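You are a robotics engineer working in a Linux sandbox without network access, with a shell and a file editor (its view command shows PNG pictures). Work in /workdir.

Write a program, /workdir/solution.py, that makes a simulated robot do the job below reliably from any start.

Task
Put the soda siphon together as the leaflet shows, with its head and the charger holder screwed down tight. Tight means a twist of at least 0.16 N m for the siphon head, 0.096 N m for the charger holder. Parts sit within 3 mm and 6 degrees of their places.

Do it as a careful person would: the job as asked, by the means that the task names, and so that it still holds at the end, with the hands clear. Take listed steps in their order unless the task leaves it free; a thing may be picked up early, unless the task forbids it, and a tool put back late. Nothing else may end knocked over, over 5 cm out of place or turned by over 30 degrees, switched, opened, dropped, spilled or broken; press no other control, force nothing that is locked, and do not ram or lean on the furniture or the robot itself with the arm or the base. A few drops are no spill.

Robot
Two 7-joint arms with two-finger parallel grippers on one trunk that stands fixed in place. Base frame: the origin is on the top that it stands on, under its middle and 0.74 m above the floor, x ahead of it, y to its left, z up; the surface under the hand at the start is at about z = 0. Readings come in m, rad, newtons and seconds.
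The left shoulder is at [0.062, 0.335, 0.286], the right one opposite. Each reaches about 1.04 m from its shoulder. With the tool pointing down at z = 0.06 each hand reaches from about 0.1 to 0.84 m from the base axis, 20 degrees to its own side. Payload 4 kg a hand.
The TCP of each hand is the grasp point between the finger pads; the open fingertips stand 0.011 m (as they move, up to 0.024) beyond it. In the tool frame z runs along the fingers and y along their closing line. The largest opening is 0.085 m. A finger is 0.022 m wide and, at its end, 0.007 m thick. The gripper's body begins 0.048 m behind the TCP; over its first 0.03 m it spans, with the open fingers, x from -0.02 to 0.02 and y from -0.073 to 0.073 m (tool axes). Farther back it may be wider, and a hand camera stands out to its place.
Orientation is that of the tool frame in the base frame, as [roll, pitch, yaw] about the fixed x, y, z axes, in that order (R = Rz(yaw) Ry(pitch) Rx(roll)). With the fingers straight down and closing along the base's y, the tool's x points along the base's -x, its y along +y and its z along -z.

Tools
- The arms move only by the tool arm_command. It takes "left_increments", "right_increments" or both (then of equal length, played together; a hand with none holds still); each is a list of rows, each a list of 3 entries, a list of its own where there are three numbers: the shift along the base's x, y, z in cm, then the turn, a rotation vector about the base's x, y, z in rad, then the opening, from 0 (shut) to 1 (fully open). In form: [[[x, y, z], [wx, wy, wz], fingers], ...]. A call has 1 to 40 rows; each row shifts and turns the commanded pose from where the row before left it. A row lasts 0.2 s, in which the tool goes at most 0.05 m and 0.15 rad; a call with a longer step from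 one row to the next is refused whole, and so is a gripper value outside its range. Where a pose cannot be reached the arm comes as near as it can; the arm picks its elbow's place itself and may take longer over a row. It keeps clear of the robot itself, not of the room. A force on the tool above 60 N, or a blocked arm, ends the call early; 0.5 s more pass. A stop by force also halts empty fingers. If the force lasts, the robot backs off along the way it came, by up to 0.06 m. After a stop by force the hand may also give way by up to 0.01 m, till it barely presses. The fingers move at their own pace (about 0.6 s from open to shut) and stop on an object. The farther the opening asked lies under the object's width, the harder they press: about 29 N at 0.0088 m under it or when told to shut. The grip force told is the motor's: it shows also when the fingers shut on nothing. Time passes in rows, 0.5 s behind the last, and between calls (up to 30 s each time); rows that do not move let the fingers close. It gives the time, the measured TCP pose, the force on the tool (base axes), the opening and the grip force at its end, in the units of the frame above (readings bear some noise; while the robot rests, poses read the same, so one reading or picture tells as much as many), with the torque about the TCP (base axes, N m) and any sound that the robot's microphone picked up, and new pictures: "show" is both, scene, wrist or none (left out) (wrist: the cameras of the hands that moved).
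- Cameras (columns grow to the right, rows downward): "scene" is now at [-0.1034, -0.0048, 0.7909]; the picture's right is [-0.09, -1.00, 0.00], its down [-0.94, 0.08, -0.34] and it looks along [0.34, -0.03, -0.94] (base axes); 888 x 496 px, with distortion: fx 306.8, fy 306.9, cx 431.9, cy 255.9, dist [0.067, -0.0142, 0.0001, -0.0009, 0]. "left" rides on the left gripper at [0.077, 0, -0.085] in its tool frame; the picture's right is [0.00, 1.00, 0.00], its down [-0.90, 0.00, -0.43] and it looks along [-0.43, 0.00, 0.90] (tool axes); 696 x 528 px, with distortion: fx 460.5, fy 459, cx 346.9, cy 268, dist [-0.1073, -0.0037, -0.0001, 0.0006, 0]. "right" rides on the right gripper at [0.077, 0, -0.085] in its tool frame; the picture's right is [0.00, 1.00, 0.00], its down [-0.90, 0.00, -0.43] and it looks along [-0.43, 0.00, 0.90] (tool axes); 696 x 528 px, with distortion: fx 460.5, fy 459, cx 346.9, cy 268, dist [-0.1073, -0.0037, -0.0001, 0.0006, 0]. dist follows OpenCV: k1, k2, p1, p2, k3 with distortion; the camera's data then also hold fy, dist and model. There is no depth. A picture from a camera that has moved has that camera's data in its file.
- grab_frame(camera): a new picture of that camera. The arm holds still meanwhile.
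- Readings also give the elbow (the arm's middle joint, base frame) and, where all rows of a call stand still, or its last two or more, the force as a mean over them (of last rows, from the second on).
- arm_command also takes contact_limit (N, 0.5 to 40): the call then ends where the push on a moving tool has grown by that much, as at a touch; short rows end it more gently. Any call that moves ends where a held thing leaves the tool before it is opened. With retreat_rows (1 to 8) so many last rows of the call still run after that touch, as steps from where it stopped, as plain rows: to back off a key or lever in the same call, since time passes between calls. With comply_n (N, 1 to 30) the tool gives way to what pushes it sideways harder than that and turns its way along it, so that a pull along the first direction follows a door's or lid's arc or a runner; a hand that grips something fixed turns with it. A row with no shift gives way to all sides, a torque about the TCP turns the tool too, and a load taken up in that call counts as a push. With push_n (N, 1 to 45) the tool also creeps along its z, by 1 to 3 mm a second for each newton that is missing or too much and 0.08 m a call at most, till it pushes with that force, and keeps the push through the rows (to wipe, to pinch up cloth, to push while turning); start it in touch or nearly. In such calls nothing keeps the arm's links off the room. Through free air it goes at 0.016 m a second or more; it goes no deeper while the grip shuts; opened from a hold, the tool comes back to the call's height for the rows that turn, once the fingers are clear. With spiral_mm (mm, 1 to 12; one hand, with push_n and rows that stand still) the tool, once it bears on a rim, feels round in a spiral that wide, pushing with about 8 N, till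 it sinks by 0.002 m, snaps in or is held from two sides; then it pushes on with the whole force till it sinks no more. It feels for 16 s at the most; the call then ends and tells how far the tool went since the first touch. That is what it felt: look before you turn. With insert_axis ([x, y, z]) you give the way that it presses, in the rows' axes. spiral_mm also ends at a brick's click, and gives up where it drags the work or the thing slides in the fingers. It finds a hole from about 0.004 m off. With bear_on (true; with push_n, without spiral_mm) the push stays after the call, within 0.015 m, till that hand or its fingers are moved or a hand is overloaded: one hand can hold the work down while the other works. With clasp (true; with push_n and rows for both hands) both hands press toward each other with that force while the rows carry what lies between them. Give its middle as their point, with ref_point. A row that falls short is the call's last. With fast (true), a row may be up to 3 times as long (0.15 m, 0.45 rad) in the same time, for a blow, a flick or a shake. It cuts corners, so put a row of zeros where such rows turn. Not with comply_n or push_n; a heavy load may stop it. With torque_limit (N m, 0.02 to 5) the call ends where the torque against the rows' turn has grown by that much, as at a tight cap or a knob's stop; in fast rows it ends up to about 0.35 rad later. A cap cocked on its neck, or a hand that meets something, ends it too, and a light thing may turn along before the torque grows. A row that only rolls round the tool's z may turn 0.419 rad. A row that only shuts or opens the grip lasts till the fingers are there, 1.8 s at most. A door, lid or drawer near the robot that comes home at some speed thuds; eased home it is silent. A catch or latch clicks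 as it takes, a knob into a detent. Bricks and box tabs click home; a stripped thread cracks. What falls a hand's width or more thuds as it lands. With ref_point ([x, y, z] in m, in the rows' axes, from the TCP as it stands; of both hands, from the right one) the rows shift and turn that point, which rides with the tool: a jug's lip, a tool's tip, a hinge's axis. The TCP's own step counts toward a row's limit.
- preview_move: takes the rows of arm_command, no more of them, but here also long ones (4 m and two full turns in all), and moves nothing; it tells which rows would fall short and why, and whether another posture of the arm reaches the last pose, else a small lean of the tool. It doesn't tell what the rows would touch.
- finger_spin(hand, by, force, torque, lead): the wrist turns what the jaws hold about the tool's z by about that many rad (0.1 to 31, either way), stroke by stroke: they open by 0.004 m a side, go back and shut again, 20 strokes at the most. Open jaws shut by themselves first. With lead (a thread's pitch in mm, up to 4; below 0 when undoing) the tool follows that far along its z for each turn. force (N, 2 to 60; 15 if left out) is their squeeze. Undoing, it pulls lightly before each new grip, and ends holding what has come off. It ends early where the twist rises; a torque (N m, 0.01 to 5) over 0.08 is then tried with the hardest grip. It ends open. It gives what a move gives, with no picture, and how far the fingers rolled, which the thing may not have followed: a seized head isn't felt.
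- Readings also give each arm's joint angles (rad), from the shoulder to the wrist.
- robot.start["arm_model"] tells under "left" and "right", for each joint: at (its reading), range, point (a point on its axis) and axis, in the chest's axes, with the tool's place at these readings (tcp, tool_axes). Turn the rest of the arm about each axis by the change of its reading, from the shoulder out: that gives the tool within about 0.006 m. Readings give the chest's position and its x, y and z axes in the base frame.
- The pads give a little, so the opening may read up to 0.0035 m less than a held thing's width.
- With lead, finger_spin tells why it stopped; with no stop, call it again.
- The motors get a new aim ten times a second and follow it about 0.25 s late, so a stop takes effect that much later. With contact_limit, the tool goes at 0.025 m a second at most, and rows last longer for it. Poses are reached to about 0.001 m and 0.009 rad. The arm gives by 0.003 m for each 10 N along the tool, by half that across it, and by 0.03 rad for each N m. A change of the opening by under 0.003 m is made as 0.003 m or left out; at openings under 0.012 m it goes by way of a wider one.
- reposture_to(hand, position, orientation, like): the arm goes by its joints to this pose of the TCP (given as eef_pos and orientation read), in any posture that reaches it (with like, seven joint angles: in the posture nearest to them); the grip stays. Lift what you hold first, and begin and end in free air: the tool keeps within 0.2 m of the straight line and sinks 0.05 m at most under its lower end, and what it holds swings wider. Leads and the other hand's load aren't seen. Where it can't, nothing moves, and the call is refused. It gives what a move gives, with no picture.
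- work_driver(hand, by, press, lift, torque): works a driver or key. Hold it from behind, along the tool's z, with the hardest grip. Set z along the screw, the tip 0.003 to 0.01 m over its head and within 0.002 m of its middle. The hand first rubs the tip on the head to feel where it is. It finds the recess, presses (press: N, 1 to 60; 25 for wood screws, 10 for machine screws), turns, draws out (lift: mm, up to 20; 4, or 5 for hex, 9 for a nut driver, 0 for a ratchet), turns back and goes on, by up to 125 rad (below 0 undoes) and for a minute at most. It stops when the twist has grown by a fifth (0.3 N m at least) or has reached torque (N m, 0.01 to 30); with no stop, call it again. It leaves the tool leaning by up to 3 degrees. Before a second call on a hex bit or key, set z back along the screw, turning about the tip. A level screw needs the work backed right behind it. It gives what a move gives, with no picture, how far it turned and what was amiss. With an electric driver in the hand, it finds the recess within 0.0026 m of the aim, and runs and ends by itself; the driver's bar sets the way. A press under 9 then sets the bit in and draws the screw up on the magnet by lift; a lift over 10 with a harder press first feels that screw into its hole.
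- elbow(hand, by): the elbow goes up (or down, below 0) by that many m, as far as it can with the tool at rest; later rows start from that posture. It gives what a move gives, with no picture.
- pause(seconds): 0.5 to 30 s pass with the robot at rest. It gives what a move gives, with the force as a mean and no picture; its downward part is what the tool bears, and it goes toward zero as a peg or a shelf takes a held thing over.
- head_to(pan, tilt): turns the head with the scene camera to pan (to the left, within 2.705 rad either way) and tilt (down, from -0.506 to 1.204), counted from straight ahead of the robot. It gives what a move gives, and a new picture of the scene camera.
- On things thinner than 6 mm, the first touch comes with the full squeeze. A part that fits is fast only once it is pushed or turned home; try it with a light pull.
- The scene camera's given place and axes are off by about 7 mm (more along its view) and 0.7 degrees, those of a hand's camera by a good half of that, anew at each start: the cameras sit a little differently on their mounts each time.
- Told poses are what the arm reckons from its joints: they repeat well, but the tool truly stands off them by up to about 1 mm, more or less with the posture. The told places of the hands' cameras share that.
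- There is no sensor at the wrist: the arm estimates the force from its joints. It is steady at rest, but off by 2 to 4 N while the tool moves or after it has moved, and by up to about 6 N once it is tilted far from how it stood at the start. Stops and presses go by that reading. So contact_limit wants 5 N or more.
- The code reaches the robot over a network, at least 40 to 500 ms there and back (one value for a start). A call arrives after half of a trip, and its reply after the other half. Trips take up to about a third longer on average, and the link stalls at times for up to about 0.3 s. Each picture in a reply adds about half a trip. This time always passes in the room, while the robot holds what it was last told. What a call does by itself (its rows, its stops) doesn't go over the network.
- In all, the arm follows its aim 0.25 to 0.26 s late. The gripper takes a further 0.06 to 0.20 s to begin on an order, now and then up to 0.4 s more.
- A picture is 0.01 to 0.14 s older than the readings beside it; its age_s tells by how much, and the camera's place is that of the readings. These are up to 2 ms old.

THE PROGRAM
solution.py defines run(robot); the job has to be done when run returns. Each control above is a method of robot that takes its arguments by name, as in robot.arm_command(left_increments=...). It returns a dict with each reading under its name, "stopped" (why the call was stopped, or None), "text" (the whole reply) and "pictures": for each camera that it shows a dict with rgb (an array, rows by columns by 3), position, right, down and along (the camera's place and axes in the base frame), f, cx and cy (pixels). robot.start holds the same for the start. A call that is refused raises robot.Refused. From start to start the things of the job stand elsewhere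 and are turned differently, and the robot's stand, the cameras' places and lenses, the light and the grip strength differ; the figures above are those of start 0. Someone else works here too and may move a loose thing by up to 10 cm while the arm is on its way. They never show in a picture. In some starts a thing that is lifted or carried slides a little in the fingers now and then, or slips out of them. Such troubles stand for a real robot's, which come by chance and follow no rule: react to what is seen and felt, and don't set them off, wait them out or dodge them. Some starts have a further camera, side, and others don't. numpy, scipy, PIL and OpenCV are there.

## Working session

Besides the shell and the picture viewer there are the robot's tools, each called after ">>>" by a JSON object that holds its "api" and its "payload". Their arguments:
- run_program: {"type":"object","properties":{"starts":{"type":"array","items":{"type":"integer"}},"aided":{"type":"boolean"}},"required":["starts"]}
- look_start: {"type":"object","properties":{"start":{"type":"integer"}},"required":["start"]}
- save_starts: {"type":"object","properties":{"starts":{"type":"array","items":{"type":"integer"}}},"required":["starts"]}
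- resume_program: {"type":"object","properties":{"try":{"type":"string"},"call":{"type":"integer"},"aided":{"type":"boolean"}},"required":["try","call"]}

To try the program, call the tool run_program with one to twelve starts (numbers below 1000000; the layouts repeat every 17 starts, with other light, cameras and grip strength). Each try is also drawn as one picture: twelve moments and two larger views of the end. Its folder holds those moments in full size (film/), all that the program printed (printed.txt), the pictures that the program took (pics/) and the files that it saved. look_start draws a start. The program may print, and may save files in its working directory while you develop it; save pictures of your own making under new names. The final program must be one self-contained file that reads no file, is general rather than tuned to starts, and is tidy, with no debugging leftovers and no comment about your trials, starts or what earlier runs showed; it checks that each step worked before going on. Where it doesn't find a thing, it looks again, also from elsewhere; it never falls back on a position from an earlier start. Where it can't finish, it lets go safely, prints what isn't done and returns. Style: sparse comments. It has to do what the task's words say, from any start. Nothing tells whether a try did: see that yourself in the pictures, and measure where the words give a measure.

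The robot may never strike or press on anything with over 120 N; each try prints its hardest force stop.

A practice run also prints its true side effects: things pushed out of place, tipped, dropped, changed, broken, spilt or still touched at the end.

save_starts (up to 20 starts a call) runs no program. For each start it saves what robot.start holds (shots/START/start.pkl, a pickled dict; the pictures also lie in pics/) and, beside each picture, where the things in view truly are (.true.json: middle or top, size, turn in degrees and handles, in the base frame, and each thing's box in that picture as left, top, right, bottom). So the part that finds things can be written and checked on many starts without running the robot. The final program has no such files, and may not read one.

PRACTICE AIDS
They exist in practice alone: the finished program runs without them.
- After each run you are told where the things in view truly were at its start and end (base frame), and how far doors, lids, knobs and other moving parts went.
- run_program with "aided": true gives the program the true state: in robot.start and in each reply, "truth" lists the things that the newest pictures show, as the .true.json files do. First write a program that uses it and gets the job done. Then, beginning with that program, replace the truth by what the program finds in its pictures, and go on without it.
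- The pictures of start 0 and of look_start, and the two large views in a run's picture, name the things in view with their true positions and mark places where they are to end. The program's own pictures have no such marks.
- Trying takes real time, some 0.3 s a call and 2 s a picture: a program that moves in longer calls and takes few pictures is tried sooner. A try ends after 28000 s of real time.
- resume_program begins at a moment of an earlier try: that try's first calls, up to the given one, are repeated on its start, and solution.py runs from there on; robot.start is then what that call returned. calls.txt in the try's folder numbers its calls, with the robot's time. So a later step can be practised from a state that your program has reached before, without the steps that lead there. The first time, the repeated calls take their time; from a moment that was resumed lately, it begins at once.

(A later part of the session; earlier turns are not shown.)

```bash
cd /workdir; sed -n 1480,1850p solution.py
```

```text
        for pan in (None, 0.0, 0.4, -0.4):
            if pan is not None:
                self.body.call('head_to', pan=pan, tilt=1.2)
            shot = self.shot('scene')
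            board = find_board(shot)
            if board:
                break
        else:
            raise Setback('the work board is not in sight')
        self.bench = bench = Bench(board, self.body.frame)
        bench.fit_board([shot], (8, 5, 3, 2))
        shots = {hand: [] for hand in HANDS}
        for hand, side in (('left', 1), ('right', -1)):
            for x, y in ((0.0, 0.1), (-0.02, 0.33), (-0.18, 0.3), (-0.18, 0.08)):
                self.view(bench.board.map([x, side * y, 0]), [hand])
                if self.mount[hand] is not MOUNT or self.calibrate(hand):
                    shots[hand].append(self.shot(hand))
            if not shots[hand]:
                raise Setback(f'the {hand} camera does not show the fingers')
        bench.fit_board(shots['left'] + shots['right'], (20, 12, 8, 5, 3, 2, 1.2))
        for hand in HANDS:
            self.gains[hand] = bench.white_balance(shots[hand])
            for shot in shots[hand]:
                shot.gains = self.gains[hand]
        bench.spot(KINDS, shots['left'] + shots['right'])

    def missing(self):
        known = (*self.bench.loose, *self.bench.mounted, *(held.kind for held in self.held.values()))
        return [kind for kind in KINDS if kind not in known]

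    def look_at_leaflet(self):
        with suppress(Setback):
            hand = self.view(self.bench.board.map([0.17, -0.125, 0.12]), self.free_hands(), (0.7, 0.5), dislike=lambda back: 8 * back[0])
            self.bench.find_leaflet(self.shot(hand))

    def find(self, kind):
        """Looks for a missing part from more and more places, beginning where it was last."""
        bench, last = self.bench, self.bench.lost.get(kind)
        places = [bench.board.map([x, y, 0]) for y in np.arange(-0.5, 0.51, 0.2) for x in (0.32, 0.15, -0.05, -0.25)]
        if last is not None:
            places = [last * [1, 1, 0]] + sorted(places, key=lambda place: np.linalg.norm(place - last))
        for slants, seen, faint in (((0, 0.3, 0.6), 0.7, False), ((0.6, 0.3), 0.45, False), ((0.3, 0, 0.6), 0.7, True)):
            for i, place in enumerate(places):
                if kind not in self.missing():
                    return
                if i == 1 and bench.leaflet is CORNER:
                    self.look_at_leaflet()
                with suppress(Setback):
                    bench.spot(self.missing(), [self.shot(self.view(place, self.free_hands(), slants))], seen, faint)
        if kind in self.missing():
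            passed_over, bench.mirages[kind] = len(bench.mirages[kind]) > 1, []
            raise (Setback if passed_over else Lost)(f'the {kind.name} is not to be found')

    def doubt(self, kind):
        """Has a loose part searched for afresh."""
        if kind in self.bench.loose:
            self.bench.lose(kind)

    def forget(self, kind, shot):
        self.bench.lose(kind, [shot])
        raise Setback(f'the {kind.name} is not where it was')

    def look_at(self, kind, hand, earlier):
        """A new look at a part on the table or on the bottle."""
        bench, shot = self.bench, self.shot(hand)
        if kind in bench.mounted or kind is BOTTLE and bench.mounted:
            if not bench.locate([shot]):
                self.forget(BOTTLE, shot)
        elif bench.track(kind, shot, earlier) is None:
            self.forget(kind, shot)
        earlier.append(shot)

    def grasp_plans(self, kind, options, hands):
        pose = self.bench.pose(kind)
        return [Plan(cost + self.penalty(hand, grasp.way(pose)[0]), hand, grasp.way(pose), grasp)
                for cost, grasp in ranked_grasps(self.bench, kind, options, pose) for hand in hands]

    def reach(self, kind, plan, alone=True):
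        """Brings an open hand to a part, looking at it on the way."""
        bench, hand, grasp, shots = self.bench, plan.hand, plan.grasp, []
        pose = plan.way[-1] @ grasp.tool.inv()
        self.go(plan, alone)
        try:
            for near_by in (False, True):
                self.look_at(kind, hand, shots)
                now = bench.pose(kind)
                if np.linalg.norm(now.map(kind.body.middle) - pose.map(kind.body.middle)) > 0.012 or angle_between(now.axis, pose.axis) > 0.35:
                    raise Setback(f'the {kind.name} has moved')
                if not ranked_grasps(bench, kind, [grasp], now.spun_like(pose), now):
                    raise Setback(f'no room at the {kind.name}')
                _, outside, on = grasp.way(now.spun_like(pose))
                self.move(hand, on.along(-0.025) if near_by else outside, opening=grasp.opening, step=0.025)
            self.move(hand, on, step=0.004, contact_limit=8)
        except Setback:
            self.failed.append((hand, plan.way[0]))
            self.back_out(plan)
            raise

    def back_out(self, plan):
        body, hand = self.body, plan.hand
        if body.asked[hand] < plan.grasp.opening:
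            body.grip(hand, plan.grasp.opening)
        depth = (body.aim[hand].p - plan.way[1].p) @ plan.way[1].axis
        if depth > 0.005:
            body.line(hand, body.aim[hand].along(-depth), step=0.015)

    def squeeze(self, plan):
        grasp = plan.grasp
        width = self.body.grip(plan.hand, grasp.width - (0.005 if grasp.kind is SEAL else 0.009))
        if not self.gripping(plan.hand) or abs(width - grasp.width + 0.0015) > 0.004:
            self.failed.append((plan.hand, plan.way[0]))
            self.back_out(plan)
            raise Setback(f'the fingers missed the {grasp.kind.name}')

    def gripping(self, hand):
        return self.body.reading[hand + '_finger_force'] > 1 and self.body.opening(hand) > self.body.asked[hand] + 0.0005

    def plan_pick(self, kind):
        """The best plan to take a part: by a proper grasp or, failing that, by one that can at least shift it."""
        bench, pose = self.bench, self.bench.pose(kind)

        def best(options):
            return self.body.choose(self.grasp_plans(kind, options, self.free_hands()), bench.room())
        options = body_grasps((45, 60, 75, 90), (0.07, 0.105)) if kind is BOTTLE else []
        if kind is not BOTTLE or set(bench.mounted) <= {COLLAR}:
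            options += grasps(kind, pose)
        if kind is TUBE and pose.axis[2] < 0.8:
            options += makeshift_grasps(kind, pose)
        plan = best(options)
        if plan is None and bench.leaflet is CORNER and CORNER.at(bench.board).distance(pose.map(kind.hull)).min() < 0.14:
            self.look_at_leaflet()
            plan = best(options)
        if plan is None and kind is not BOTTLE and kind in bench.loose:
            plan = best(makeshift_grasps(kind, pose))
        return plan

    def make_room(self, kind):
        """Moves the nearest neighbour that can be taken away from a part."""
        bench = self.bench
        hull, others = bench.pose(kind).map(kind.hull), bench.loose.keys() - {kind, TUBE, CHARGER}
        gaps = {other: bench.shape(other).at(bench.pose(other)).distance(hull).min() for other in others}
        for other in sorted(gaps, key=gaps.get):
            if kind in bench.loose and gaps[other] < 0.06 and (plan := self.plan_pick(other)):
                return self.put_down(self.take(other, plan))

    def pick(self, kind):
        plan = self.plan_pick(kind)
        if plan is None:
            self.make_room(kind)
            self.doubt(kind)
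            raise Setback(f'the {kind.name} is out of reach')
        return self.take(kind, plan)

    def take(self, kind, plan):
        """Grips a part, where it lies or in the other hand, and lifts it just clear. Returns the hand."""
        bench, body, giver = self.bench, self.body, self.hand_with(kind)
        self.reach(kind, plan, alone=not giver)
        hand, on = plan.hand, body.aim[plan.hand]
        try:
            self.squeeze(plan)
        except Setback:
            self.doubt(kind)
            raise
        pose = bench.remove(kind)
        if kind not in (BOTTLE, HEAD):
            pose = (on @ plan.grasp.tool.inv()).rolled(plan.grasp.side)
        if STANDS.at(bench.board).distance(pose.map(kind.hull)).min() < -0.003:
            self.stood[kind] = pose
        self.hold(hand, Held(kind, plan.grasp, on.inv() @ pose))
        if giver:
            self.let_go(giver)
        lift, around = 0.015 * UP, STANDS.at(bench.board) + bench.things()
        if pose.axis[2] > 0.9 and around.distance(pose.map(kind.hull)).min() < 0.001:
            free = (rise for rise in np.arange(0.02, 0.2, 0.01) if around.distance(pose.along(rise).map(kind.hull)).min() > 0.008)
            lift = next(free, 0.02) * pose.axis
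        self.move(hand, on.shifted(lift), step=0.012)
        self.check_hold(hand, self.holding_shot(hand))
        return hand

    def plan_offer(self, giver):
        """Plans where to hold a part upright so that the other hand gets at it from above."""
        body, room, (kind, _, held) = self.body, self.bench.room(), self.held[giver]
        balls, plans = body.balls(giver), []
        for x, y, z, spin in product((0.28, 0.36, 0.44), (-0.15, 0, 0.15), (0.06, 0.13), np.arange(12) * np.pi / 6):
            tool = Pose([x, y, z], turn(spin * UP)) @ held.inv()
            way = [tool, tool.along(-0.05)]
            if clearance(room, way, balls).min() > 0.03:
                plans.append(Plan(5 * z + self.penalty(giver, tool), giver, way))
        while offer := body.choose(plans, room):
            ways = (grasp.way(offer.way[0] @ held) for grasp in top_grasps(kind))
            if any(body.follow(OTHER[giver], way, room, other=offer.posture, margin=0.022)[0] is not None for way in ways):
                return offer
            plans = [plan for plan in plans if plan.way is not offer.way]
        raise Setback(f'no place to hand the {kind.name} over')

    def hand_over(self, giver):
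        """Has the other hand take a part over. Returns that hand."""
        bench, body, kind, offer = self.bench, self.body, self.held[giver].kind, self.plan_offer(giver)
        self.failed.append((giver, offer.way[0]))
        self.swing_load(offer)
        self.check_hold(giver, self.holding_shot(giver))
        bench.loose[kind] = body.pose(giver) @ self.held[giver].pose
        try:
            plan = body.choose(self.grasp_plans(kind, top_grasps(kind), [OTHER[giver]]), bench.room(), alone=False)
            if plan is None:
                raise Setback(f'the other hand does not get at the {kind.name}')
            return self.take(kind, plan)
        finally:
            bench.loose.pop(kind, None)

    def hold(self, hand, held):
        self.held[hand] = held
        self.body.load[hand] = held.pose.map(held.kind.hull[::max(1, len(held.kind.hull) // 80)])

    def let_go(self, hand):
        """Opens the fingers and draws the hand back. Returns where the part was."""
        body, held = self.body, self.held.pop(hand)
        pose = body.pose(hand) @ held.pose
        body.load[hand] = np.empty((0, 3))
        body.grip(hand, held.grasp.width + min(held.grasp.spare, 0.014))
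        body.line(hand, body.aim[hand].along(-0.05), step=0.015)
        return pose

    def check_hold(self, hand, *shots):
        """Measures how the part sits in the fingers, from that hand's picture and any from the side."""
        (kind, grasp, before), tool = self.held[hand], shots[0].tool
        shots, others = [shot.within(tool) for shot in shots], self.bench.things().at(tool.inv())
        shape, middle, grip = self.bench.shape(kind), kind.body.middle, before.unmap(np.zeros(3))[2] * UP
        if kind is SEAL:
            shape = Shape(Squashed(kind.body, min(1, (self.body.opening(hand) + 0.001) / grasp.width)))

        def prior(pose):
            return np.r_[(pose.map(grip) - before.map(grip) * [1, 0, 1]) / [0.002, 0.0003, 0.002],
                         (pose.axis[1] - round(before.axis[1])) / 0.02, rotvec(pose.R @ before.R.T) / 0.1]
        start = before.shifted(-before.map(grip)[1] * NORTH)
        best = fit(shape, start, middle, shots, prior, others, play=1e-5)
        if best.support < 0.66:
            slides, step = lattice(EAST, UP, 0.015, 0.0007), min(0.04, 0.002 / kind.height)
            tries = [slide_search(shots, shape, start.turned(turn(a * NORTH), np.zeros(3)), middle, slides, others)
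                     for a in np.arange(-0.8, 0.81, step)]
            for _, pose in sorted(tries, key=lambda entry: -entry[0])[:4]:
                found = fit(shape, pose, middle, shots, prior, others, play=1e-5)
                best = found if found.support * min(1, found.seen / max(best.seen, 0.1)) > best.support + 0.05 else best
        if best.support > 0.35:
            self.hold(hand, Held(kind, grasp, best.pose))

    def holding_shot(self, hand):
        shot = self.shot(hand)
        if not self.gripping(hand):
            raise Setback(f'the {self.held[hand].kind.name} has left the fingers')
        return shot

    def resting_places(self, hand, dislike):
        """The tool's poses that set a held part down on a free place on the board, with their costs, the best first."""
        body, (kind, grasp, held), obstacles = self.body, self.held[hand], self.bench.obstacles()
        start, balls = body.aim[hand], body.balls(hand)
        spots = self.bench.board.map(lattice(0.11 * EAST, 0.33 * NORTH, 1, 0.14) + BOARD_TOP * UP)
        crowding = np.maximum(0.13 - obstacles.distance(spots + 0.02 * UP) + kind.body.bound / 2, 0)
        stances = [(0.0, np.eye(3))] if kind not in (TUBE, CHARGER) else []
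        if kind is HEAD:
            stances += [(1.0, R) for R in kind.lying]
        elif kind is not BOTTLE and not kind.ring:
            stances += [(1.0, kind.lying[0] @ turn(roll * UP)) for roll in (np.pi / 2, -np.pi / 2)]
        places = []
        for (extra, R), yaw in product(stances, np.arange(12) * np.pi / 6):
            part = Pose([0, 0, -(kind.hull @ R.T)[:, 2].min()], turn(yaw * UP) @ R)
            tool = part.shifted(-part.map(kind.body.middle) * [1, 1, 0]) @ held.inv()
            short = max(0.0003 - clearance(Shape(TABLE), [tool], hand_balls(grasp.width)).min(), 0)
            if tool.axis[2] < 0.1 and short < 0.004:
                costs = 25 * crowding + dislike(spots + 0.2 * part.axis) + 2 * np.linalg.norm(spots + tool.p - start.p, axis=1)
                costs += extra + 0.4 * np.linalg.norm(rotvec(tool.R @ start.R.T)) + 600 * short
                ends = [(costs[i], tool.shifted(spots[i] + short * UP)) for i in np.argsort(costs)[:25]]
                places += [(cost + self.penalty(hand, end), end) for cost, end in ends
                           if clearance(obstacles, [end], balls).min() > 0.012 and len(body.arm[hand].postures(end))]
        return sorted(places, key=lambda place: place[0])

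    def handy(self, kind, pose):
        """Whether a part at this pose could be taken in a grasp that it can be fitted by."""
        options = [grasp for grasp in grasps(kind, pose, (12, 45, 60)) if grasp.placeable]
        plans = [Plan(cost, hand, grasp.way(pose)) for cost, grasp in ranked_grasps(self.bench, kind, options, pose)[:3] for hand in HANDS]
        return self.body.choose(plans, self.bench.room()) is not None

    def handiest(self, hand, places):
        """The first few of the places, with a higher cost for those where the part couldn't be taken up well again."""
        (kind, _, held), rated, good = self.held[hand], [], 0
        for cost, end in places[:150]:
            handy = self.handy(kind, end @ held)
            rated.append((cost + 10 * (not handy), end))
            if (good := good + handy) == 20:
                break
        return rated

    def carry(self, hand, places):
        """Takes the held part to over one of the places, low and in straight lines if it can. Returns the tool's pose there."""
        bench, body, start = self.bench, self.body, self.body.aim[hand]
        room, obstacles, balls = bench.room(), bench.obstacles(), body.balls(hand)
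        ways = [(cost + 10 * lift, lift, end) for cost, end in places for lift in (0.015, 0.06, 0.12, 0.2)]
        swung = [Plan(cost + 4, hand, [end.shifted(lift * UP), end, end.along(-0.05)]) for cost, lift, end in ways
                 if lift > 0.1 and clearance(obstacles, [end.shifted(lift * UP)], balls).min() > 0.012]
        plan = body.choose(swung, room) if self.held[hand].kind is not BOTTLE else None
        for _, lift, end in sorted((way for way in ways if plan is None or way[0] < plan.cost), key=lambda way: way[0]):
            high, over = start.shifted((lift - 0.015) * UP), end.shifted(lift * UP)
            across = [high.toward(over, share) for share in np.linspace(0, 1, 13)]
            gaps = clearance(obstacles, across, balls).min(axis=1)
            if (gaps[2:] > 0.012).all() and gaps[1] > min(gaps[0], 0.012) - 0.001 and clearance(bench.floor(), across[1:], balls).min() > 0.003:
                if body.follow(hand, [*across, end, end.along(-0.05)], room, start=body.joints(hand))[0] is not None:
                    self.move(hand, high, step=0.015)
                    self.move(hand, over, step=0.015)
                    return end
        if plan is None:
            raise Setback(f'no place to put the {self.held[hand].kind.name} down')
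        self.swing_load(plan)
        return plan.way[1]

    def swing_load(self, plan):
        aim, obstacles, balls = self.body.aim[plan.hand], self.bench.obstacles(), self.body.balls(plan.hand)

        def leeway(end):
            return min(clearance(obstacles, [aim.toward(end, share) for share in (0.3, 0.6, 1)], balls).min(), 0.005)
        if (aim @ self.held[plan.hand].pose).p[2] < 0.08:
            lifts = aim.along(-0.04).shifted(0.06 * UP), aim.shifted(0.09 * UP), aim.along(-0.08)
            self.move(plan.hand, max(lifts, key=leeway), step=0.02)
        self.go(plan)

    def carry_to_stand(self, hand):
        """Takes the held part to over the stand that it came from. Returns the tool's pose for it in there."""
        kind, _, held = self.held[hand]
        ends = [self.stood[kind] @ Pose(np.zeros(3), turn(spin * UP)) @ held.inv() for spin in np.arange(8) * np.pi / 4]
        plan = self.body.choose([Plan(0, hand, [end.shifted(0.085 * UP), end]) for end in ends], self.bench.room())
        if plan is None:
            raise Setback(f'no way to the stand of the {kind.name}')
        self.swing_load(plan)
        return plan.way[1]

    def put_down(self, hand, dislike=lambda wrists: 12 * np.abs(wrists[:, 0] - 0.37)):
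        """Puts the held part where it is handy: `dislike` rates where the wrist would be that takes it again."""
        body, (kind, _, held) = self.body, self.held[hand]
        if kind in self.stood and -held.axis[2] > 0.85:
            part = self.carry_to_stand(hand) @ held
        else:
            places = self.resting_places(hand, dislike)
            part = self.carry(hand, places if kind in (BOTTLE, TUBE) else self.handiest(hand, places)) @ held
        self.check_hold(hand, self.holding_shot(hand))
        end = part @ self.held[hand].pose.inv()
        self.move(hand, end.shifted((body.aim[hand].p - end.p) * UP))
        self.move(hand, end.shifted(0.008 * UP), step=0.005, contact_limit=8)
        body.line(hand, end.shifted(-0.001 * UP), step=0.0015, contact_limit=6)
        self.let_go(hand)
        self.bench.loose[kind] = part
        self.failed.append((hand, end))
        body.line(hand, body.aim[hand].shifted(0.06 * UP))
        self.look_at(kind, hand, [])


# ---------------------------------------------------------------- the job

# What each part goes onto, and heights of its lower end over the bottle's foot: where it first meets something,
# where it enters its fit, where it comes to rest, and where it is screwed down to; then its pitch and twist.
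Place = namedtuple('Place', 'onto top rim rest tight pitch twist', defaults=(None, None, None))
PLACES = {
    COLLAR: Place(BOTTLE, 0.162, 0.162, 0.13),
    SLEEVE: Place(BOTTLE, 0.162, 0.162, 0.12),
    TUBE: Place(SLEEVE, 0.17, 0.17, 0.016),
    SEAL: Place(TUBE, 0.18, 0.18, 0.17),
    HEAD: Place(BOTTLE, 0.18, 0.162, 0.155, 0.146, 0.003, 0.16),
    CHARGER: Place(HEAD, 0.224, 0.224, 0.198),
    HOLDER: Place(HEAD, 0.263, 0.224, 0.217, 0.208, 0.002, 0.096),
}
SPIN_TWIST = 0.2
WORK_SPOT = np.array([0.31, 0.0])
```

```bash
cd /workdir; sed -n 1850,2213p solution.py
```

```text
class Misplaced(Setback):
    """A part is on the bottle, but not in its place."""


def upright(height, like):
    """A pose on the bottle's axis, turned about it like another."""
    return Pose(height * UP, np.eye(3)).spun_like(like)


class Job(Worker):
    def __init__(self, robot):
        super().__init__(robot)
        self.seated, self.done, self.tries = set(), set(), Counter()

    def awkwardness(self, spots):
        """How badly a place suits two hands working on the bottle."""
        return 12 * np.maximum(np.linalg.norm((spots[..., :2] - WORK_SPOT) * [1, 0.7], axis=-1) - 0.03, 0)

    def ready_bottle(self):
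        """Sees to it that the bottle stands squarely where both hands can work on it."""
        bench = self.bench
        self.find(BOTTLE)
        if BOTTLE in bench.loose:
            pose = bench.loose[BOTTLE]
            if self.awkwardness(pose.p) < 1.1 and pose.axis[2] > 0.999 and abs(bench.off_board(pose.p)) > BOTTLE.radius - 0.004:
                return
            self.pick(BOTTLE)
        self.put_down(self.hand_with(BOTTLE), self.awkwardness)

    def bring(self, kind, hand):
        """Carries a part over the bottle. Returns the plan, or None if it can't be fitted as it is held."""
        bench, body, place, (_, grasp, held) = self.bench, self.body, PLACES[kind], self.held[hand]
        self.tries[grasp] += 1
        lean = np.arctan2(-held.axis[0], -held.axis[2])
        if self.tries[grasp] % 4 == 0 or not (grasp.proper and grasp.placeable and -0.6 < lean < 1.2):
            return None
        bottle, room, plans = bench.loose[BOTTLE], bench.room(), []
        for spin in np.arange(16) * np.pi / 8:
            way = [bottle @ Pose(z * UP, turn(spin * UP)) @ held.inv() for z in (place.top + 0.035, place.rim, place.rest)]
            way.append(way[-1].along(-0.05))
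            if clearance(room, way, hand_balls(grasp.width + 0.006)).min() > -0.001 and way[0].axis[2] < 0.05:
                plans.append(Plan(self.penalty(hand, way[0]), hand, way))
        plan = body.choose(plans, room)
        if plan:
            self.swing_load(plan)
        return plan

    def watch(self, hand, point, way=()):
        """Brings the other hand's camera to see a point from the side. Returns the hands that have it in view."""
        bench, body, watcher = self.bench, self.body, OTHER[hand]
        room = bench.room() + body.taken(hand, body.joints(hand), way)
        own = unit(((body.pose(hand) @ MOUNT).p - point) * [1, 1, 0])
        side = NORTH if watcher == 'left' else -NORTH

        def dislike(back):
            return 2 * (back @ own) ** 2 + 3 * max(back @ own, 0) ** 2 + 1.5 * max(0.6 - back @ side, 0)
        for _ in range(3):
            plans = self.viewpoints(point, 0.24, (1.2, 1.0, 0.8), [watcher], room, bench.clutter(BOTTLE) + body.screen(hand), dislike)
            plan = body.choose(plans, room, alone=False)
            if plan is None:
                break
            with suppress(Blocked):
                self.go(plan, alone=False)
                self.open_wide(watcher)
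                return [hand, watcher]
        body.travel(watcher, body.parked(watcher), bench.room())
        return [hand]

    def measure(self, kind, hands):
        """Measures the held part and what it is to go onto. Returns the part's pose and the middle of the opening for it."""
        bench, hand, onto = self.bench, hands[0], PLACES[kind].onto
        shots = [self.holding_shot(hand), *map(self.shot, hands[1:])]
        if not bench.locate(shots, kind.shape.at(shots[0].tool @ self.held[hand].pose)):
            self.forget(BOTTLE, shots[-1])
        self.check_hold(hand, *shots)
        part, under, top = shots[0].tool @ self.held[hand].pose, bench.pose(onto), onto.height * UP
        if onto is not BOTTLE:
            found = bench.inspect(onto, shots, play=0.0005, tilt=0.005, cover=kind.shape.at(part))
            if found.support > 0.4 and np.linalg.norm((found.pose.map(top) - under.map(top))[:2]) < 0.002:
                under = found.pose
        return part, under.map(top)

    def line_up(self, kind, hands, height, aside=np.zeros(3)):
        """Sets the held part squarely over its place, at a height. Returns how far off it was."""
        part, mouth = self.measure(kind, hands)
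        bottle, held = self.bench.loose[BOTTLE], self.held[hands[0]].pose
        square = part if kind.ring and angle_between(part.axis, bottle.axis) < 0.05 else bottle
        goal = Pose(mouth + aside + (height - bottle.unmap(mouth)[2]) * bottle.axis, square.R).spun_like(part)
        lag = ((self.body.aim[hands[0]] @ held).p - part.p) * [1, 1, 0]
        self.move(hands[0], goal.shifted(0.8 * np.clip(lag, -0.002, 0.002)) @ held.inv(), step=0.008)
        return np.linalg.norm(bottle.R.T[:2] @ (goal.p - part.p))

    def lower(self, kind, hands, height):
        """Lowers the lined-up part into its place. Returns whether it got there."""
        body, hand, place, bottle = self.body, hands[0], PLACES[kind], self.bench.loose[BOTTLE]
        for goal in [place.rim - 0.006] * (place.rim - place.rest > 0.009) + [place.rest]:
            end = body.aim[hand].shifted((goal - height - 0.001 * (goal == place.rest)) * bottle.axis)
            if height - goal < 0.015 or not body.line(hand, end.shifted(0.006 * bottle.axis), step=0.004, contact_limit=6):
                body.line(hand, end, step=0.0015, contact_limit=6)
            part, _ = self.measure(kind, hands)
            height = self.bench.loose[BOTTLE].unmap(part.p)[2]
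            if height > goal + 0.0035 or angle_between(part.axis, bottle.axis) > 0.12:
                return False
        return True

    def draw_out(self, hand, height):
        """Lifts the held part straight up till its lower end is at a height over the bottle's foot."""
        body = self.body
        rise = height + BOARD_TOP - (body.pose(hand) @ self.held[hand].pose).p[2]
        if rise > 0:
            body.line(hand, body.aim[hand].shifted(rise * UP), step=0.008)

    def insert(self, kind, hand, way):
        """Guides the part into its place, watched from more than one side if need be. Returns the hands that see it."""
        place = PLACES[kind]
        self.line_up(kind, [hand], place.top + 0.02)
        for attempt in range(6):
            if attempt % 2 == 0:
                hands = self.watch(hand, self.bench.loose[BOTTLE].map(place.rim * UP), way)
            if attempt == 0 and place.top > place.rim:
                self.line_up(kind, hands, place.top + 0.005)
            aside = 0.0008 * heading(0.9 * attempt) * (attempt % 2 and attempt > 1)
            for gap in (0.01, 0.006, 0.004, 0.003, 0.003):
                if self.line_up(kind, hands, place.rim + gap, aside) < 0.0006 and gap < 0.005:
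                    break
            if self.lower(kind, hands, place.rim + gap):
                return hands
            self.draw_out(hand, place.rim + 0.012)
            self.failed.append((hands[-1], self.body.pose(hands[-1])))
        self.failed.append((hand, way[0]))
        raise Setback(f'the {kind.name} does not go in')

    def seat(self, kind, hand):
        grasp = self.held[hand].grasp
        if kind is TUBE and grasp.placeable and not grasp.proper:
            self.tries[grasp] += 1
            hand = self.hand_over(hand) if self.tries[grasp] < 4 else hand
        plan = self.bring(kind, hand)
        if plan is None:
            self.put_down(hand)
            raise Setback(f'the {kind.name} needs another grip')
        try:
            hands = self.insert(kind, hand, plan.way)
        except Setback:
            if self.gripping(hand):
                self.draw_out(hand, PLACES[kind].top + 0.03)
            raise
        self.leave_on_bottle(hand)
        if not self.verify(kind, [self.shot(camera) for camera in hands]):
            self.look_over(kind)

    def leave_on_bottle(self, hand):
        kind = self.held[hand].kind
        pose = self.bench.loose[BOTTLE].inv() @ self.let_go(hand)
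        self.bench.mounted[kind] = upright(PLACES[kind].rest, pose)

    def verify(self, kind, shots):
        """Returns whether a part that was let go over the bottle is seen there. One that is stuck higher up is a setback."""
        bench, place = self.bench, PLACES[kind]
        pose = bench.mounted.pop(kind)
        located = bench.locate(shots, kind.shape.at(bench.loose[BOTTLE] @ pose))
        bench.mounted[kind] = pose
        if not located:
            self.forget(BOTTLE, shots[-1])
        lowest = place.tight or place.rest
        found = bench.inspect(kind, shots, [upright(z, pose) for z in np.arange(lowest - 0.002, place.rest + 0.004, 0.002)], tilt=0.03)
        presence = bench.presence(kind, found, shots)
        if presence < 0.7:
            tilts = [np.eye(3)] + [turn(0.2 * heading(a)) for a in np.arange(4) * np.pi / 2 if kind is not TUBE]
            starts = [upright(z, pose) @ Pose(np.zeros(3), tilt @ turn(spin * UP)) for z in np.arange(lowest, place.top + 0.008, 0.004)
                      for tilt in tilts for spin in (np.arange(12) * np.pi / 6 if kind is HEAD else (0,))]
            astray = bench.inspect(kind, shots, starts, play=0.005, tilt=0.2)
            if bench.presence(kind, astray, shots) > max(presence + 0.05, 0.45):
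                found = astray
            elif presence < 0.35:
                return False
        bench.mounted[kind] = pose = bench.loose[BOTTLE].inv() @ found.pose
        top = pose.map(kind.height * UP)
        if not lowest - 0.004 < top[2] - kind.height < place.rest + 0.0025 or pose.axis[2] < np.cos(0.09) or np.hypot(*top[:2]) > 0.004:
            raise Misplaced(f'the {kind.name} is not in its place')
        bench.mounted[kind] = upright(np.clip(pose.p[2], lowest, place.rest), pose)
        self.seated.add(kind)
        return True

    def plan_screwing(self, kind):
        """Plans for one hand to steady the bottle and for the other to take the part from above."""
        bench, body, pairs = self.bench, self.body, []
        holds = body_grasps((80, 85, 90, -85), (0.07, 0.09, 0.1, 0.108))
        gaps = clearance(SWEEP, [grasp.tool for grasp in holds], hand_balls(0.06)).min(axis=1)
        holds = self.grasp_plans(BOTTLE, [grasp for grasp, gap in zip(holds, gaps) if gap > 0.01], HANDS)
        for hand in HANDS:
            turning = body.choose(self.grasp_plans(kind, top_grasps(kind), [hand]), bench.room())
            if turning:
                on = turning.way[-1]
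                rolls = [on.rolled(-angle) for angle in np.arange(1, 6) * np.pi / 3]
                taken = body.taken(hand, turning.posture, [*turning.way, *rolls])
                plans = [plan for plan in holds if plan.hand != hand and clearance(taken, plan.way[1:], hand_balls(SPAN)).min() > 0.015]
                steadying = body.choose(plans, bench.room() + taken)
                if steadying:
                    pairs.append((steadying, turning))
        if not pairs:
            raise Setback(f'no way to hold the bottle and turn the {kind.name}')
        return min(pairs, key=lambda pair: pair[0].cost + pair[1].cost)

    def height_on_thread(self, kind, hand):
        """Looks at the part between the open fingers, notes how it sits now and where the bottle has crept. Returns its height."""
        bench, place = self.bench, PLACES[kind]
        spins = np.arange(24) * np.pi / 12 if kind is HEAD else (0,)
        starts = [Pose(z * UP, turn(spin * UP)) for z in np.arange(place.tight, place.rest + 0.001, 0.003) for spin in spins]
        found = bench.inspect(kind, [self.shot(hand)], starts, tilt=0.01)
        if found.support < 0.3:
            self.seated.discard(kind)
            raise Setback(f'the {kind.name} is not between the fingers')
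        pose = bench.loose[BOTTLE].inv() @ found.pose
        bench.loose[BOTTLE] @= ORIGIN.shifted(pose.map(kind.height * UP) * [1, 1, 0])
        bench.mounted[kind] = upright(pose.p[2], pose)
        return pose.p[2]

    def spin(self, kind, hand, turns):
        body, place = self.body, PLACES[kind]
        reply = body.call('finger_spin', hand=hand, by=2 * np.pi * turns, force=25, torque=SPIN_TWIST * (1 if turns > 0 else 3),
                          lead=1000 * place.pitch * np.sign(turns))
        body.aim[hand], body.asked[hand] = body.pose(hand), body.opening(hand)
        return reply['stopped']

    def run_down(self, kind, hand):
        """Turns the part till the twist stops it twice running. One that stays high on its thread is undone again."""
        body, place, stops = self.body, PLACES[kind], 0
        height = self.height_on_thread(kind, hand)
        depth = height - body.pose(hand).p[2]
        for _ in range(12):
            stops = stops + 1 if self.spin(kind, hand, 1) else 0
            height = self.height_on_thread(kind, hand)
            if stops == 2 or height - body.pose(hand).p[2] > depth + 0.005:
                break
        if height > place.tight + 0.0045:
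            self.seated.discard(kind)
            self.spin(kind, hand, -0.5 - max(place.rest - height, 0) / place.pitch)
            raise Setback(f'the {kind.name} does not go down its thread')
        if stops < 2:
            raise Setback(f'the {kind.name} does not get tight')

    def plan_leverage(self, hand):
        """Plans a grip on the head's body, between spout and lever, which can twist twice as hard as one on its stub."""
        self.bench.find_spout(self.shot(hand))
        plans = []
        for plan in self.grasp_plans(HEAD, [Grasp(HEAD, side, 0, 0, 0.022, (0.024, 0.045)) for side in (0, np.pi)], [hand]):
            overhead, outside, on = plan.way
            plans.append(plan._replace(way=[overhead, outside, on.rolled(0.66), on]))
        return self.body.choose(plans, self.bench.room(), alone=False)

    def tighten(self, kind, hand):
        """Turns the part in slow strokes, in the hardest grip, till double the twist asked for has stopped it twice."""
        body, wide, stops = self.body, self.body.asked[hand], 0
        for _ in range(6):
            body.grip(hand, 0)
            stopped = body.line(hand, body.aim[hand].rolled(0.11), arc=0.012, torque_limit=2 * PLACES[kind].twist)
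            body.grip(hand, wide)
            stops += 'torque' in (stopped or '')
            if stops == 2:
                return
        raise Setback(f'the {kind.name} does not get tight')

    def work_on(self, plan, action):
        self.reach(plan.grasp.kind, plan, alone=False)
        try:
            action(plan.grasp.kind, plan.hand)
        finally:
            self.back_out(plan)

    def screw(self, kind):
        bench, place = self.bench, PLACES[kind]
        steadying, turning = self.plan_screwing(kind)
        self.reach(BOTTLE, steadying)
        self.squeeze(steadying)
        try:
            self.work_on(turning, self.run_down)
            if kind is HEAD and (levering := self.plan_leverage(turning.hand)):
                self.work_on(levering, self.tighten)
        finally:
            self.back_out(steadying)
        self.look_over(kind)
        if bench.mounted[kind].p[2] > place.tight + 0.002:
            raise Setback(f'the {kind.name} is not fully down')
        bench.mounted[kind] = upright(place.tight, bench.mounted[kind])

    def look_over(self, kind):
        """Checks a part on the bottle from two sides."""
        self.seated.discard(kind)
        top = self.bench.loose[BOTTLE].map(PLACES[kind].rim * UP)
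        shots = [self.shot(self.view(top, [hand], (1.0, 0.8, 0.6), 0.28)) for hand in HANDS]
        if not self.verify(kind, shots):
            self.forget(kind, shots[-1])

    def fit_part(self, kind):
        bench = self.bench
        for hand in [hand for hand, held in self.held.items() if held.kind not in (kind, BOTTLE)]:
            self.put_down(hand)
        self.ready_bottle()
        if kind in bench.mounted and kind not in self.seated:
            with suppress(Misplaced):
                self.look_over(kind)
        if kind not in self.seated:
            self.find(kind)
            self.seat(kind, self.hand_with(kind) or self.pick(kind))
        if PLACES[kind].twist:
            self.screw(kind)
        self.done.add(kind)

    def recover(self):
        """Opens a hand that has lost its part. A part lost over the bottle is looked for there first."""
        bench = self.bench
        for hand, (kind, _, held) in list(self.held.items()):
            if not self.gripping(hand):
                lost = (self.body.pose(hand) @ held).p
                if BOTTLE in bench.loose and np.linalg.norm((lost - bench.loose[BOTTLE].p)[:2]) < 0.03:
                    self.leave_on_bottle(hand)
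                else:
                    bench.lost[kind] = self.let_go(hand).p

    def persist(self, step, *arguments, patience=20):
        """Does a step, and after a setback does it again."""
        while True:
            try:
                return step(*arguments)
            except (Setback, self.body.robot.Refused) as trouble:
                patience -= 10 if isinstance(trouble, Lost) else 1
                self.recover()
                if patience <= 0:
                    raise

    def assemble(self):
        self.persist(self.survey, patience=3)
        for kind in self.missing():
            with suppress(Setback):
                self.find(kind)
        for kind in PLACES:
            self.persist(self.fit_part, kind)

    def withdraw(self):
        """Puts down what is still held and takes both hands away."""
        body, refusals = self.body, (Setback, self.body.robot.Refused)
        for hand in list(self.held):
            with suppress(*refusals):
                self.put_down(hand)
            if hand in self.held:
                body.line(hand, body.aim[hand].shifted(-body.aim[hand].p[2] * UP), step=0.01, contact_limit=6)
                self.let_go(hand)
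        for hand in HANDS * bool(self.bench):
            with suppress(*refusals):
                self.persist(self.park, hand, patience=3)


def run(robot):
    job = Job(robot)
    try:
        job.assemble()
    except Exception as trouble:
        print(f'Stopped: {trouble}.')
    job.withdraw()
    left = [kind.name for kind in PLACES if kind not in job.done]
    print(f'Not done: {", ".join(left)}.' if left else 'The siphon is put together, with head and charger holder tight.')
```

```bash
cd /workdir; cat dev/sheet.py; ls runs/038_start224/pics | head -12; ls runs/038_start224/pics | wc -l
python3 - <<'E'
import re
for s in (216,217,219,222,224,225,226):
    L=[l.split() for l in open(f'runs/038_start{s}/calls.txt')]
    pat=''.join(l[3][0] for l in L)
    print(s)
    for i in range(0,len(pat),100): print('  ',i+1,' '.join(pat[j:j+10] for j in range(i,min(i+100,len(pat)),10)))
E
```

```text
import sys,pickle,numpy as np
from PIL import Image, ImageDraw
def load(f):
    if f.endswith('.pkl'): return Image.fromarray(pickle.load(open(f,'rb'))['rgb'])
    return Image.open(f).convert('RGB')
out,cols,scale=sys.argv[1],int(sys.argv[2]),float(sys.argv[3]); fs=sys.argv[4:]
im=[load(f) for f in fs]; im=[i.resize((int(i.width*scale),int(i.height*scale)),Image.LANCZOS) for i in im]
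w=max(i.width for i in im); h=max(i.height for i in im)
W=Image.new('RGB',(w*cols,h*((len(im)+cols-1)//cols)))
for k,i in enumerate(im):
    ImageDraw.Draw(i).text((3,3),fs[k].split('/')[-1],fill=(255,255,0)); W.paste(i,((k%cols)*w,(k//cols)*h))
W.save(out)
000_left.json
000_left.png
000_right.json
000_right.png
000_scene.json
000_scene.png
001_scene.json
001_scene.png
006_left.json
006_left.png
008_left.json
008_left.png
346
216
   1 grragagagg rrgrrgrrgr ragagaggrr grrgrrgrrg agaaaagaag aaaaaagrrg agaaaaarrr agrrrgagaa aagarrrrga rggaggagga
   101 aggaaggaag grrrgagaaa agarrgargg aggaggaagg aaggaaggrr gagaaaagar rgaraggagg aggaggagga aggaaggaag grrrgagaaa
   201 agarrrgarg gaggaggaag gaggaaggrr rgagaaaaga rrrgarggag gaggaggagg aaggaaggrr rgagaaarga gaagfgfgfg fgaagrgaga
   301 aaaaaaaaaa aaarragrra grrgagaaaa garrrgargg aggaggaagg aaggaaggrr rgagaaaaga agaaaaaagr rrgagaaaag arrrgargga
   401 ggaggaggaa ggaaggrrga gaaargagaa gfgfgfgfgf gfgaaaarra grragrr
217
   1 grragagagg rrgrrgrrgr ragagaggrr grrgrrgrrg agaaaagaag aaaaaagrrr gagaaaaarr rgrrrgagaa aagarrrgar aggaggagga
   101 aggaaggaag grrrgagaaa agarrgargg aggaggaagg aaggaaggrr gagaaaagar rgarggagga ggaaggaagg aaggrrrgag aaaagarrrg
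   201 arggaggagg aaggaggaag grrrgagaaa agarrrgara ggaggaggag gaaggaaggr rrgagaaarg agaagfgfgf gfgfgaagrg agaaaaaaaa
   301 aaaaaaaaar rragrragrr rgagaaaaga rrrgarggag gaggaaggaa ggaaggrrrg agaaaagarr rgarggagga ggaggaagga aggrrrrgag
   401 aaargagaag fgfgfgfgfg aaaarrrrag rragrr
219
   1 grragagagg rrgrrgrrgr ragagaggrr grrgrrgrrr gagaaaagar rrgarggagg aggaaggaag gaaggrrrga gaaaagarrg arggaggagg
   101 aaggaaggaa ggrrgagaaa agarrgarag gaggaggagg aggaaggaag gaaggrrrga gaaaagarrr garggaggag gaaggaggaa ggrrrrrgag
   201 aaaagarrrr rrgaraggag gaggaggagg aggaaggaag grrrgagaaa rgagaagfgf gfgfgaagrg agaaaaaaaa aaarrragrr agrrgagaaa
   301 agarrrgarg gaggaggaag gaaggaaggr rrgagaaaag aagaaaaaag rrrrrgarrr rrgagaaaag arraarragr rgagaaaaga rrrrgaragg
   401 aggaggagga ggaaggaagg rrgagaaarg agaagfgfgf gfgfgfgaaa arragrragr r
222
   1 grragagagg rrgrrgrrgr ragagaggrr grrgrrgrrr gagaaaagar rrgarggagg aggaaggaag gaaggrrrga grragrrrga gaaaagarrr
   101 garrrggagg aggaaggaag gaaggrrrga gaaaagrrrg araggaggag gaggaaggaa ggaaggrrrg agaaaagarr rgarggagga ggaggaggaa
   201 ggaggaaggr rgagaaaaga rrrgaragga ggaggaggag gaaggaaggr rgagaaarga gaagfgfgfg fgfgaagrga gaaaaaaaaa aaaaaaaaaa
   301 arrrrragrr agrrgagaaa agarrrgarg gaggaggagg aaggaaggaa ggrrrrgaga aaagarrrga rggaggagga ggaaggaagg rrgagaaarg
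   401 agaagfgfgf gfgfgfgaaa arrragrrag rr
224
   1 grragagagg rrgrrgrrgr ragagaggrr grrgrrgrrg agaaaagarr rgarggagga ggaaggaagg aaggrrgaga aaagarrrga raggaggagg
   101 aaggaaggaa ggrrgagaaa agarrgargg aggaggaagg aaggaaggrr rgagaaaaaa rragrrgaga aargrgagaa aaaragrgag aaaagarrga
   201 rrrrrrrgga ggaggaggaa ggaggaaggr rrrrrrgaga aaagaagaaa aaagrrgaga aaagarrrga raggaggagg aggaaggaag grrrgagaaa
   301 rgagaagfgf gfgfgaagrg agaaaaaaaa aaarrragrr agrgagaaaa garrrgargg aggaggaagg aaggaaggrr rrgagaaaag arrrgargga
   401 ggaggaggaa ggaaggrrga gaaargagaa gfgfgfgfgf gfgaaaarra grragrr
225
   1 grragagagg rrgrrgrrgr ragagaggrr grrgrrgrrr gagaaaagar rrgarggagg aggaaggaag gaaggrrgag aaaagarrrg araggaggag
   101 gaaggaagga aggrrgagaa aagarrgara ggaggaggag gaaggaagga aggrrrgaga aaagarrgar raggaggagg aggaaggagg aaggrrgaga
   201 aaagarrrga raggaggagg aggaaggaag grrrrgagaa argagaagfg fgfgfgfgaa grgagaaaaa aaaaaarrra grragrrgag aaaagarrrg
   301 arggaggagg aaggaaggaa ggrrrgarrr gagaaaagar rrgaraggag gaggaggaag gaaggrrrga gaaargagaa gfgfgfgfgf gfgaaaarra
   401 grragrr
226
   1 grragagagg rrgrrgrrgr ragagaggrr grrgrrgrrg agaaaagaaa arrgrrrgag aaaagarrrg arrrraggag gaggaggaag gaaggaaggr
   101 rrrrgagaaa agarrrgarr rrggaggagg aaggaaggaa ggrrrrrgag aaaagarrga rrrrggagga ggaggaggaa ggaaggaagg rrrrrrrgag
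   201 rrgagaaaaa rragrrgaga aaagarrrga rrggaggagg aaggaggaag grrrgagaaa agarrrgarr ggaggaggag gaaggaaggr rrrrgagaaa
   301 rgagaagfgf gfgfgaagrg agaaaaaaaa aaarrrrrag rragrrgaga aaagaarrag rrgagaaaag arrrgargga ggaggaagga aggaaggrrg
   401 agaaaagarr rgarggagga ggaggaggag gaaggaaggr rgagaaarga gaagfgfgfg fgfgaaaarr rrragrragr r
```

```bash
cd /workdir; pick(){ s=$1; shift; for c in "$@"; do ls runs/038_start$s/pics/$(printf %03d $((c+0)))_*.png 2>/dev/null; done; }
ls runs/038_start224/pics/*.png | awk -F/ '{printf "%s ", $4}' | cut -c1-1500; echo
python3 - <<'E'
L=[l.split() for l in open('/workdir/runs/038_start224/calls.txt')]
print([l[0] for l in L if l[3]=='grab_frame'][:100])
E
```

```text
000_left.png 000_right.png 000_scene.png 001_scene.png 006_left.png 008_left.png 011_left.png 012_left.png 016_left.png 019_left.png 023_left.png 028_right.png 031_right.png 033_right.png 034_right.png 038_right.png 042_right.png 046_right.png 051_right.png 054_right.png 060_right.png 066_right.png 070_right.png 071_left.png 073_right.png 074_left.png 076_right.png 077_left.png 081_right.png 082_left.png 086_right.png 087_left.png 090_right.png 092_left.png 096_left.png 098_left.png 104_left.png 110_left.png 115_left.png 116_right.png 118_left.png 119_right.png 121_left.png 122_right.png 126_left.png 127_right.png 130_left.png 131_right.png 135_left.png 136_right.png 140_left.png 142_left.png 148_left.png 152_left.png 156_left.png 157_right.png 159_left.png 160_right.png 162_left.png 163_right.png 166_left.png 167_right.png 171_left.png 172_right.png 175_left.png 176_right.png 181_left.png 183_left.png 194_left.png 198_right.png 200_right.png 206_right.png 208_right.png 210_right.png 219_right.png 221_right.png 223_right.png 229_right.png 233_right.png 246_right.png 247_left.png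 249_right.png 250_left.png 252_right.png 253_left.png 256_right.png 257_left.png 260_right.png 261_left.png 263_right.png 264_left.png 267_right.png 268_left.png 277_right.png 280_right.png 285_right.png 288_right.png 296_right.png 299_left.png 301_left.png 307_left.png 312_left.png 317_left.png 318_right.png 320_left.png 321_right.png 323_left.png 324_right.png 326_left.png 327_right.png 331_left.png

['1', '5', '7', '9', '10', '13', '16', '19', '23', '25', '27', '28', '31', '34', '37', '40', '42', '47', '52', '55', '56', '58', '59', '61', '62', '65', '66', '69', '70', '73', '74', '77', '79', '84', '89', '93', '94', '96', '97', '99', '100', '103', '104', '107', '108', '111', '112', '115', '117', '122', '126', '129', '130', '132', '133', '135', '136', '139', '140', '143', '144', '147', '148', '152', '154', '164', '167', '169', '174', '176', '178', '186', '188', '190', '195', '199', '208', '209', '211', '212', '214', '215', '217', '218', '221', '222', '224', '225', '228', '229', '237', '239', '244', '247', '254', '257', '259', '264', '269', '273']
```

```bash
cd /workdir; cat > dev/callpics.py <<'E'
import sys,glob,os
run=sys.argv[1]; lo,hi=int(sys.argv[2]),int(sys.argv[3])
L=[l.split() for l in open(run+'/calls.txt')]
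g=[int(l[0]) for l in L if l[3]=='grab_frame']
P=sorted((p for p in glob.glob(run+'/pics/*.png') if not os.path.basename(p).startswith('000')),key=lambda p:int(os.path.basename(p).split('_')[0]))
assert len(P)==len(g),(len(P),len(g))
print(' '.join(p for c,p in zip(g,P) if lo<=c<=hi))
E
python3 dev/sheet.py /tmp/a.png 5 0.45 $(python3 dev/callpics.py runs/038_start224 150 275 | tr ' ' '\n' | awk 'NR<=13 || NR>=26')
python3 dev/sheet.py /tmp/b.png 5 0.45 $(python3 dev/callpics.py runs/038_start219 350 400) $(python3 dev/callpics.py runs/038_start226 196 232) $(python3 dev/callpics.py runs/038_start226 345 378)
```

```text
(no output)
```

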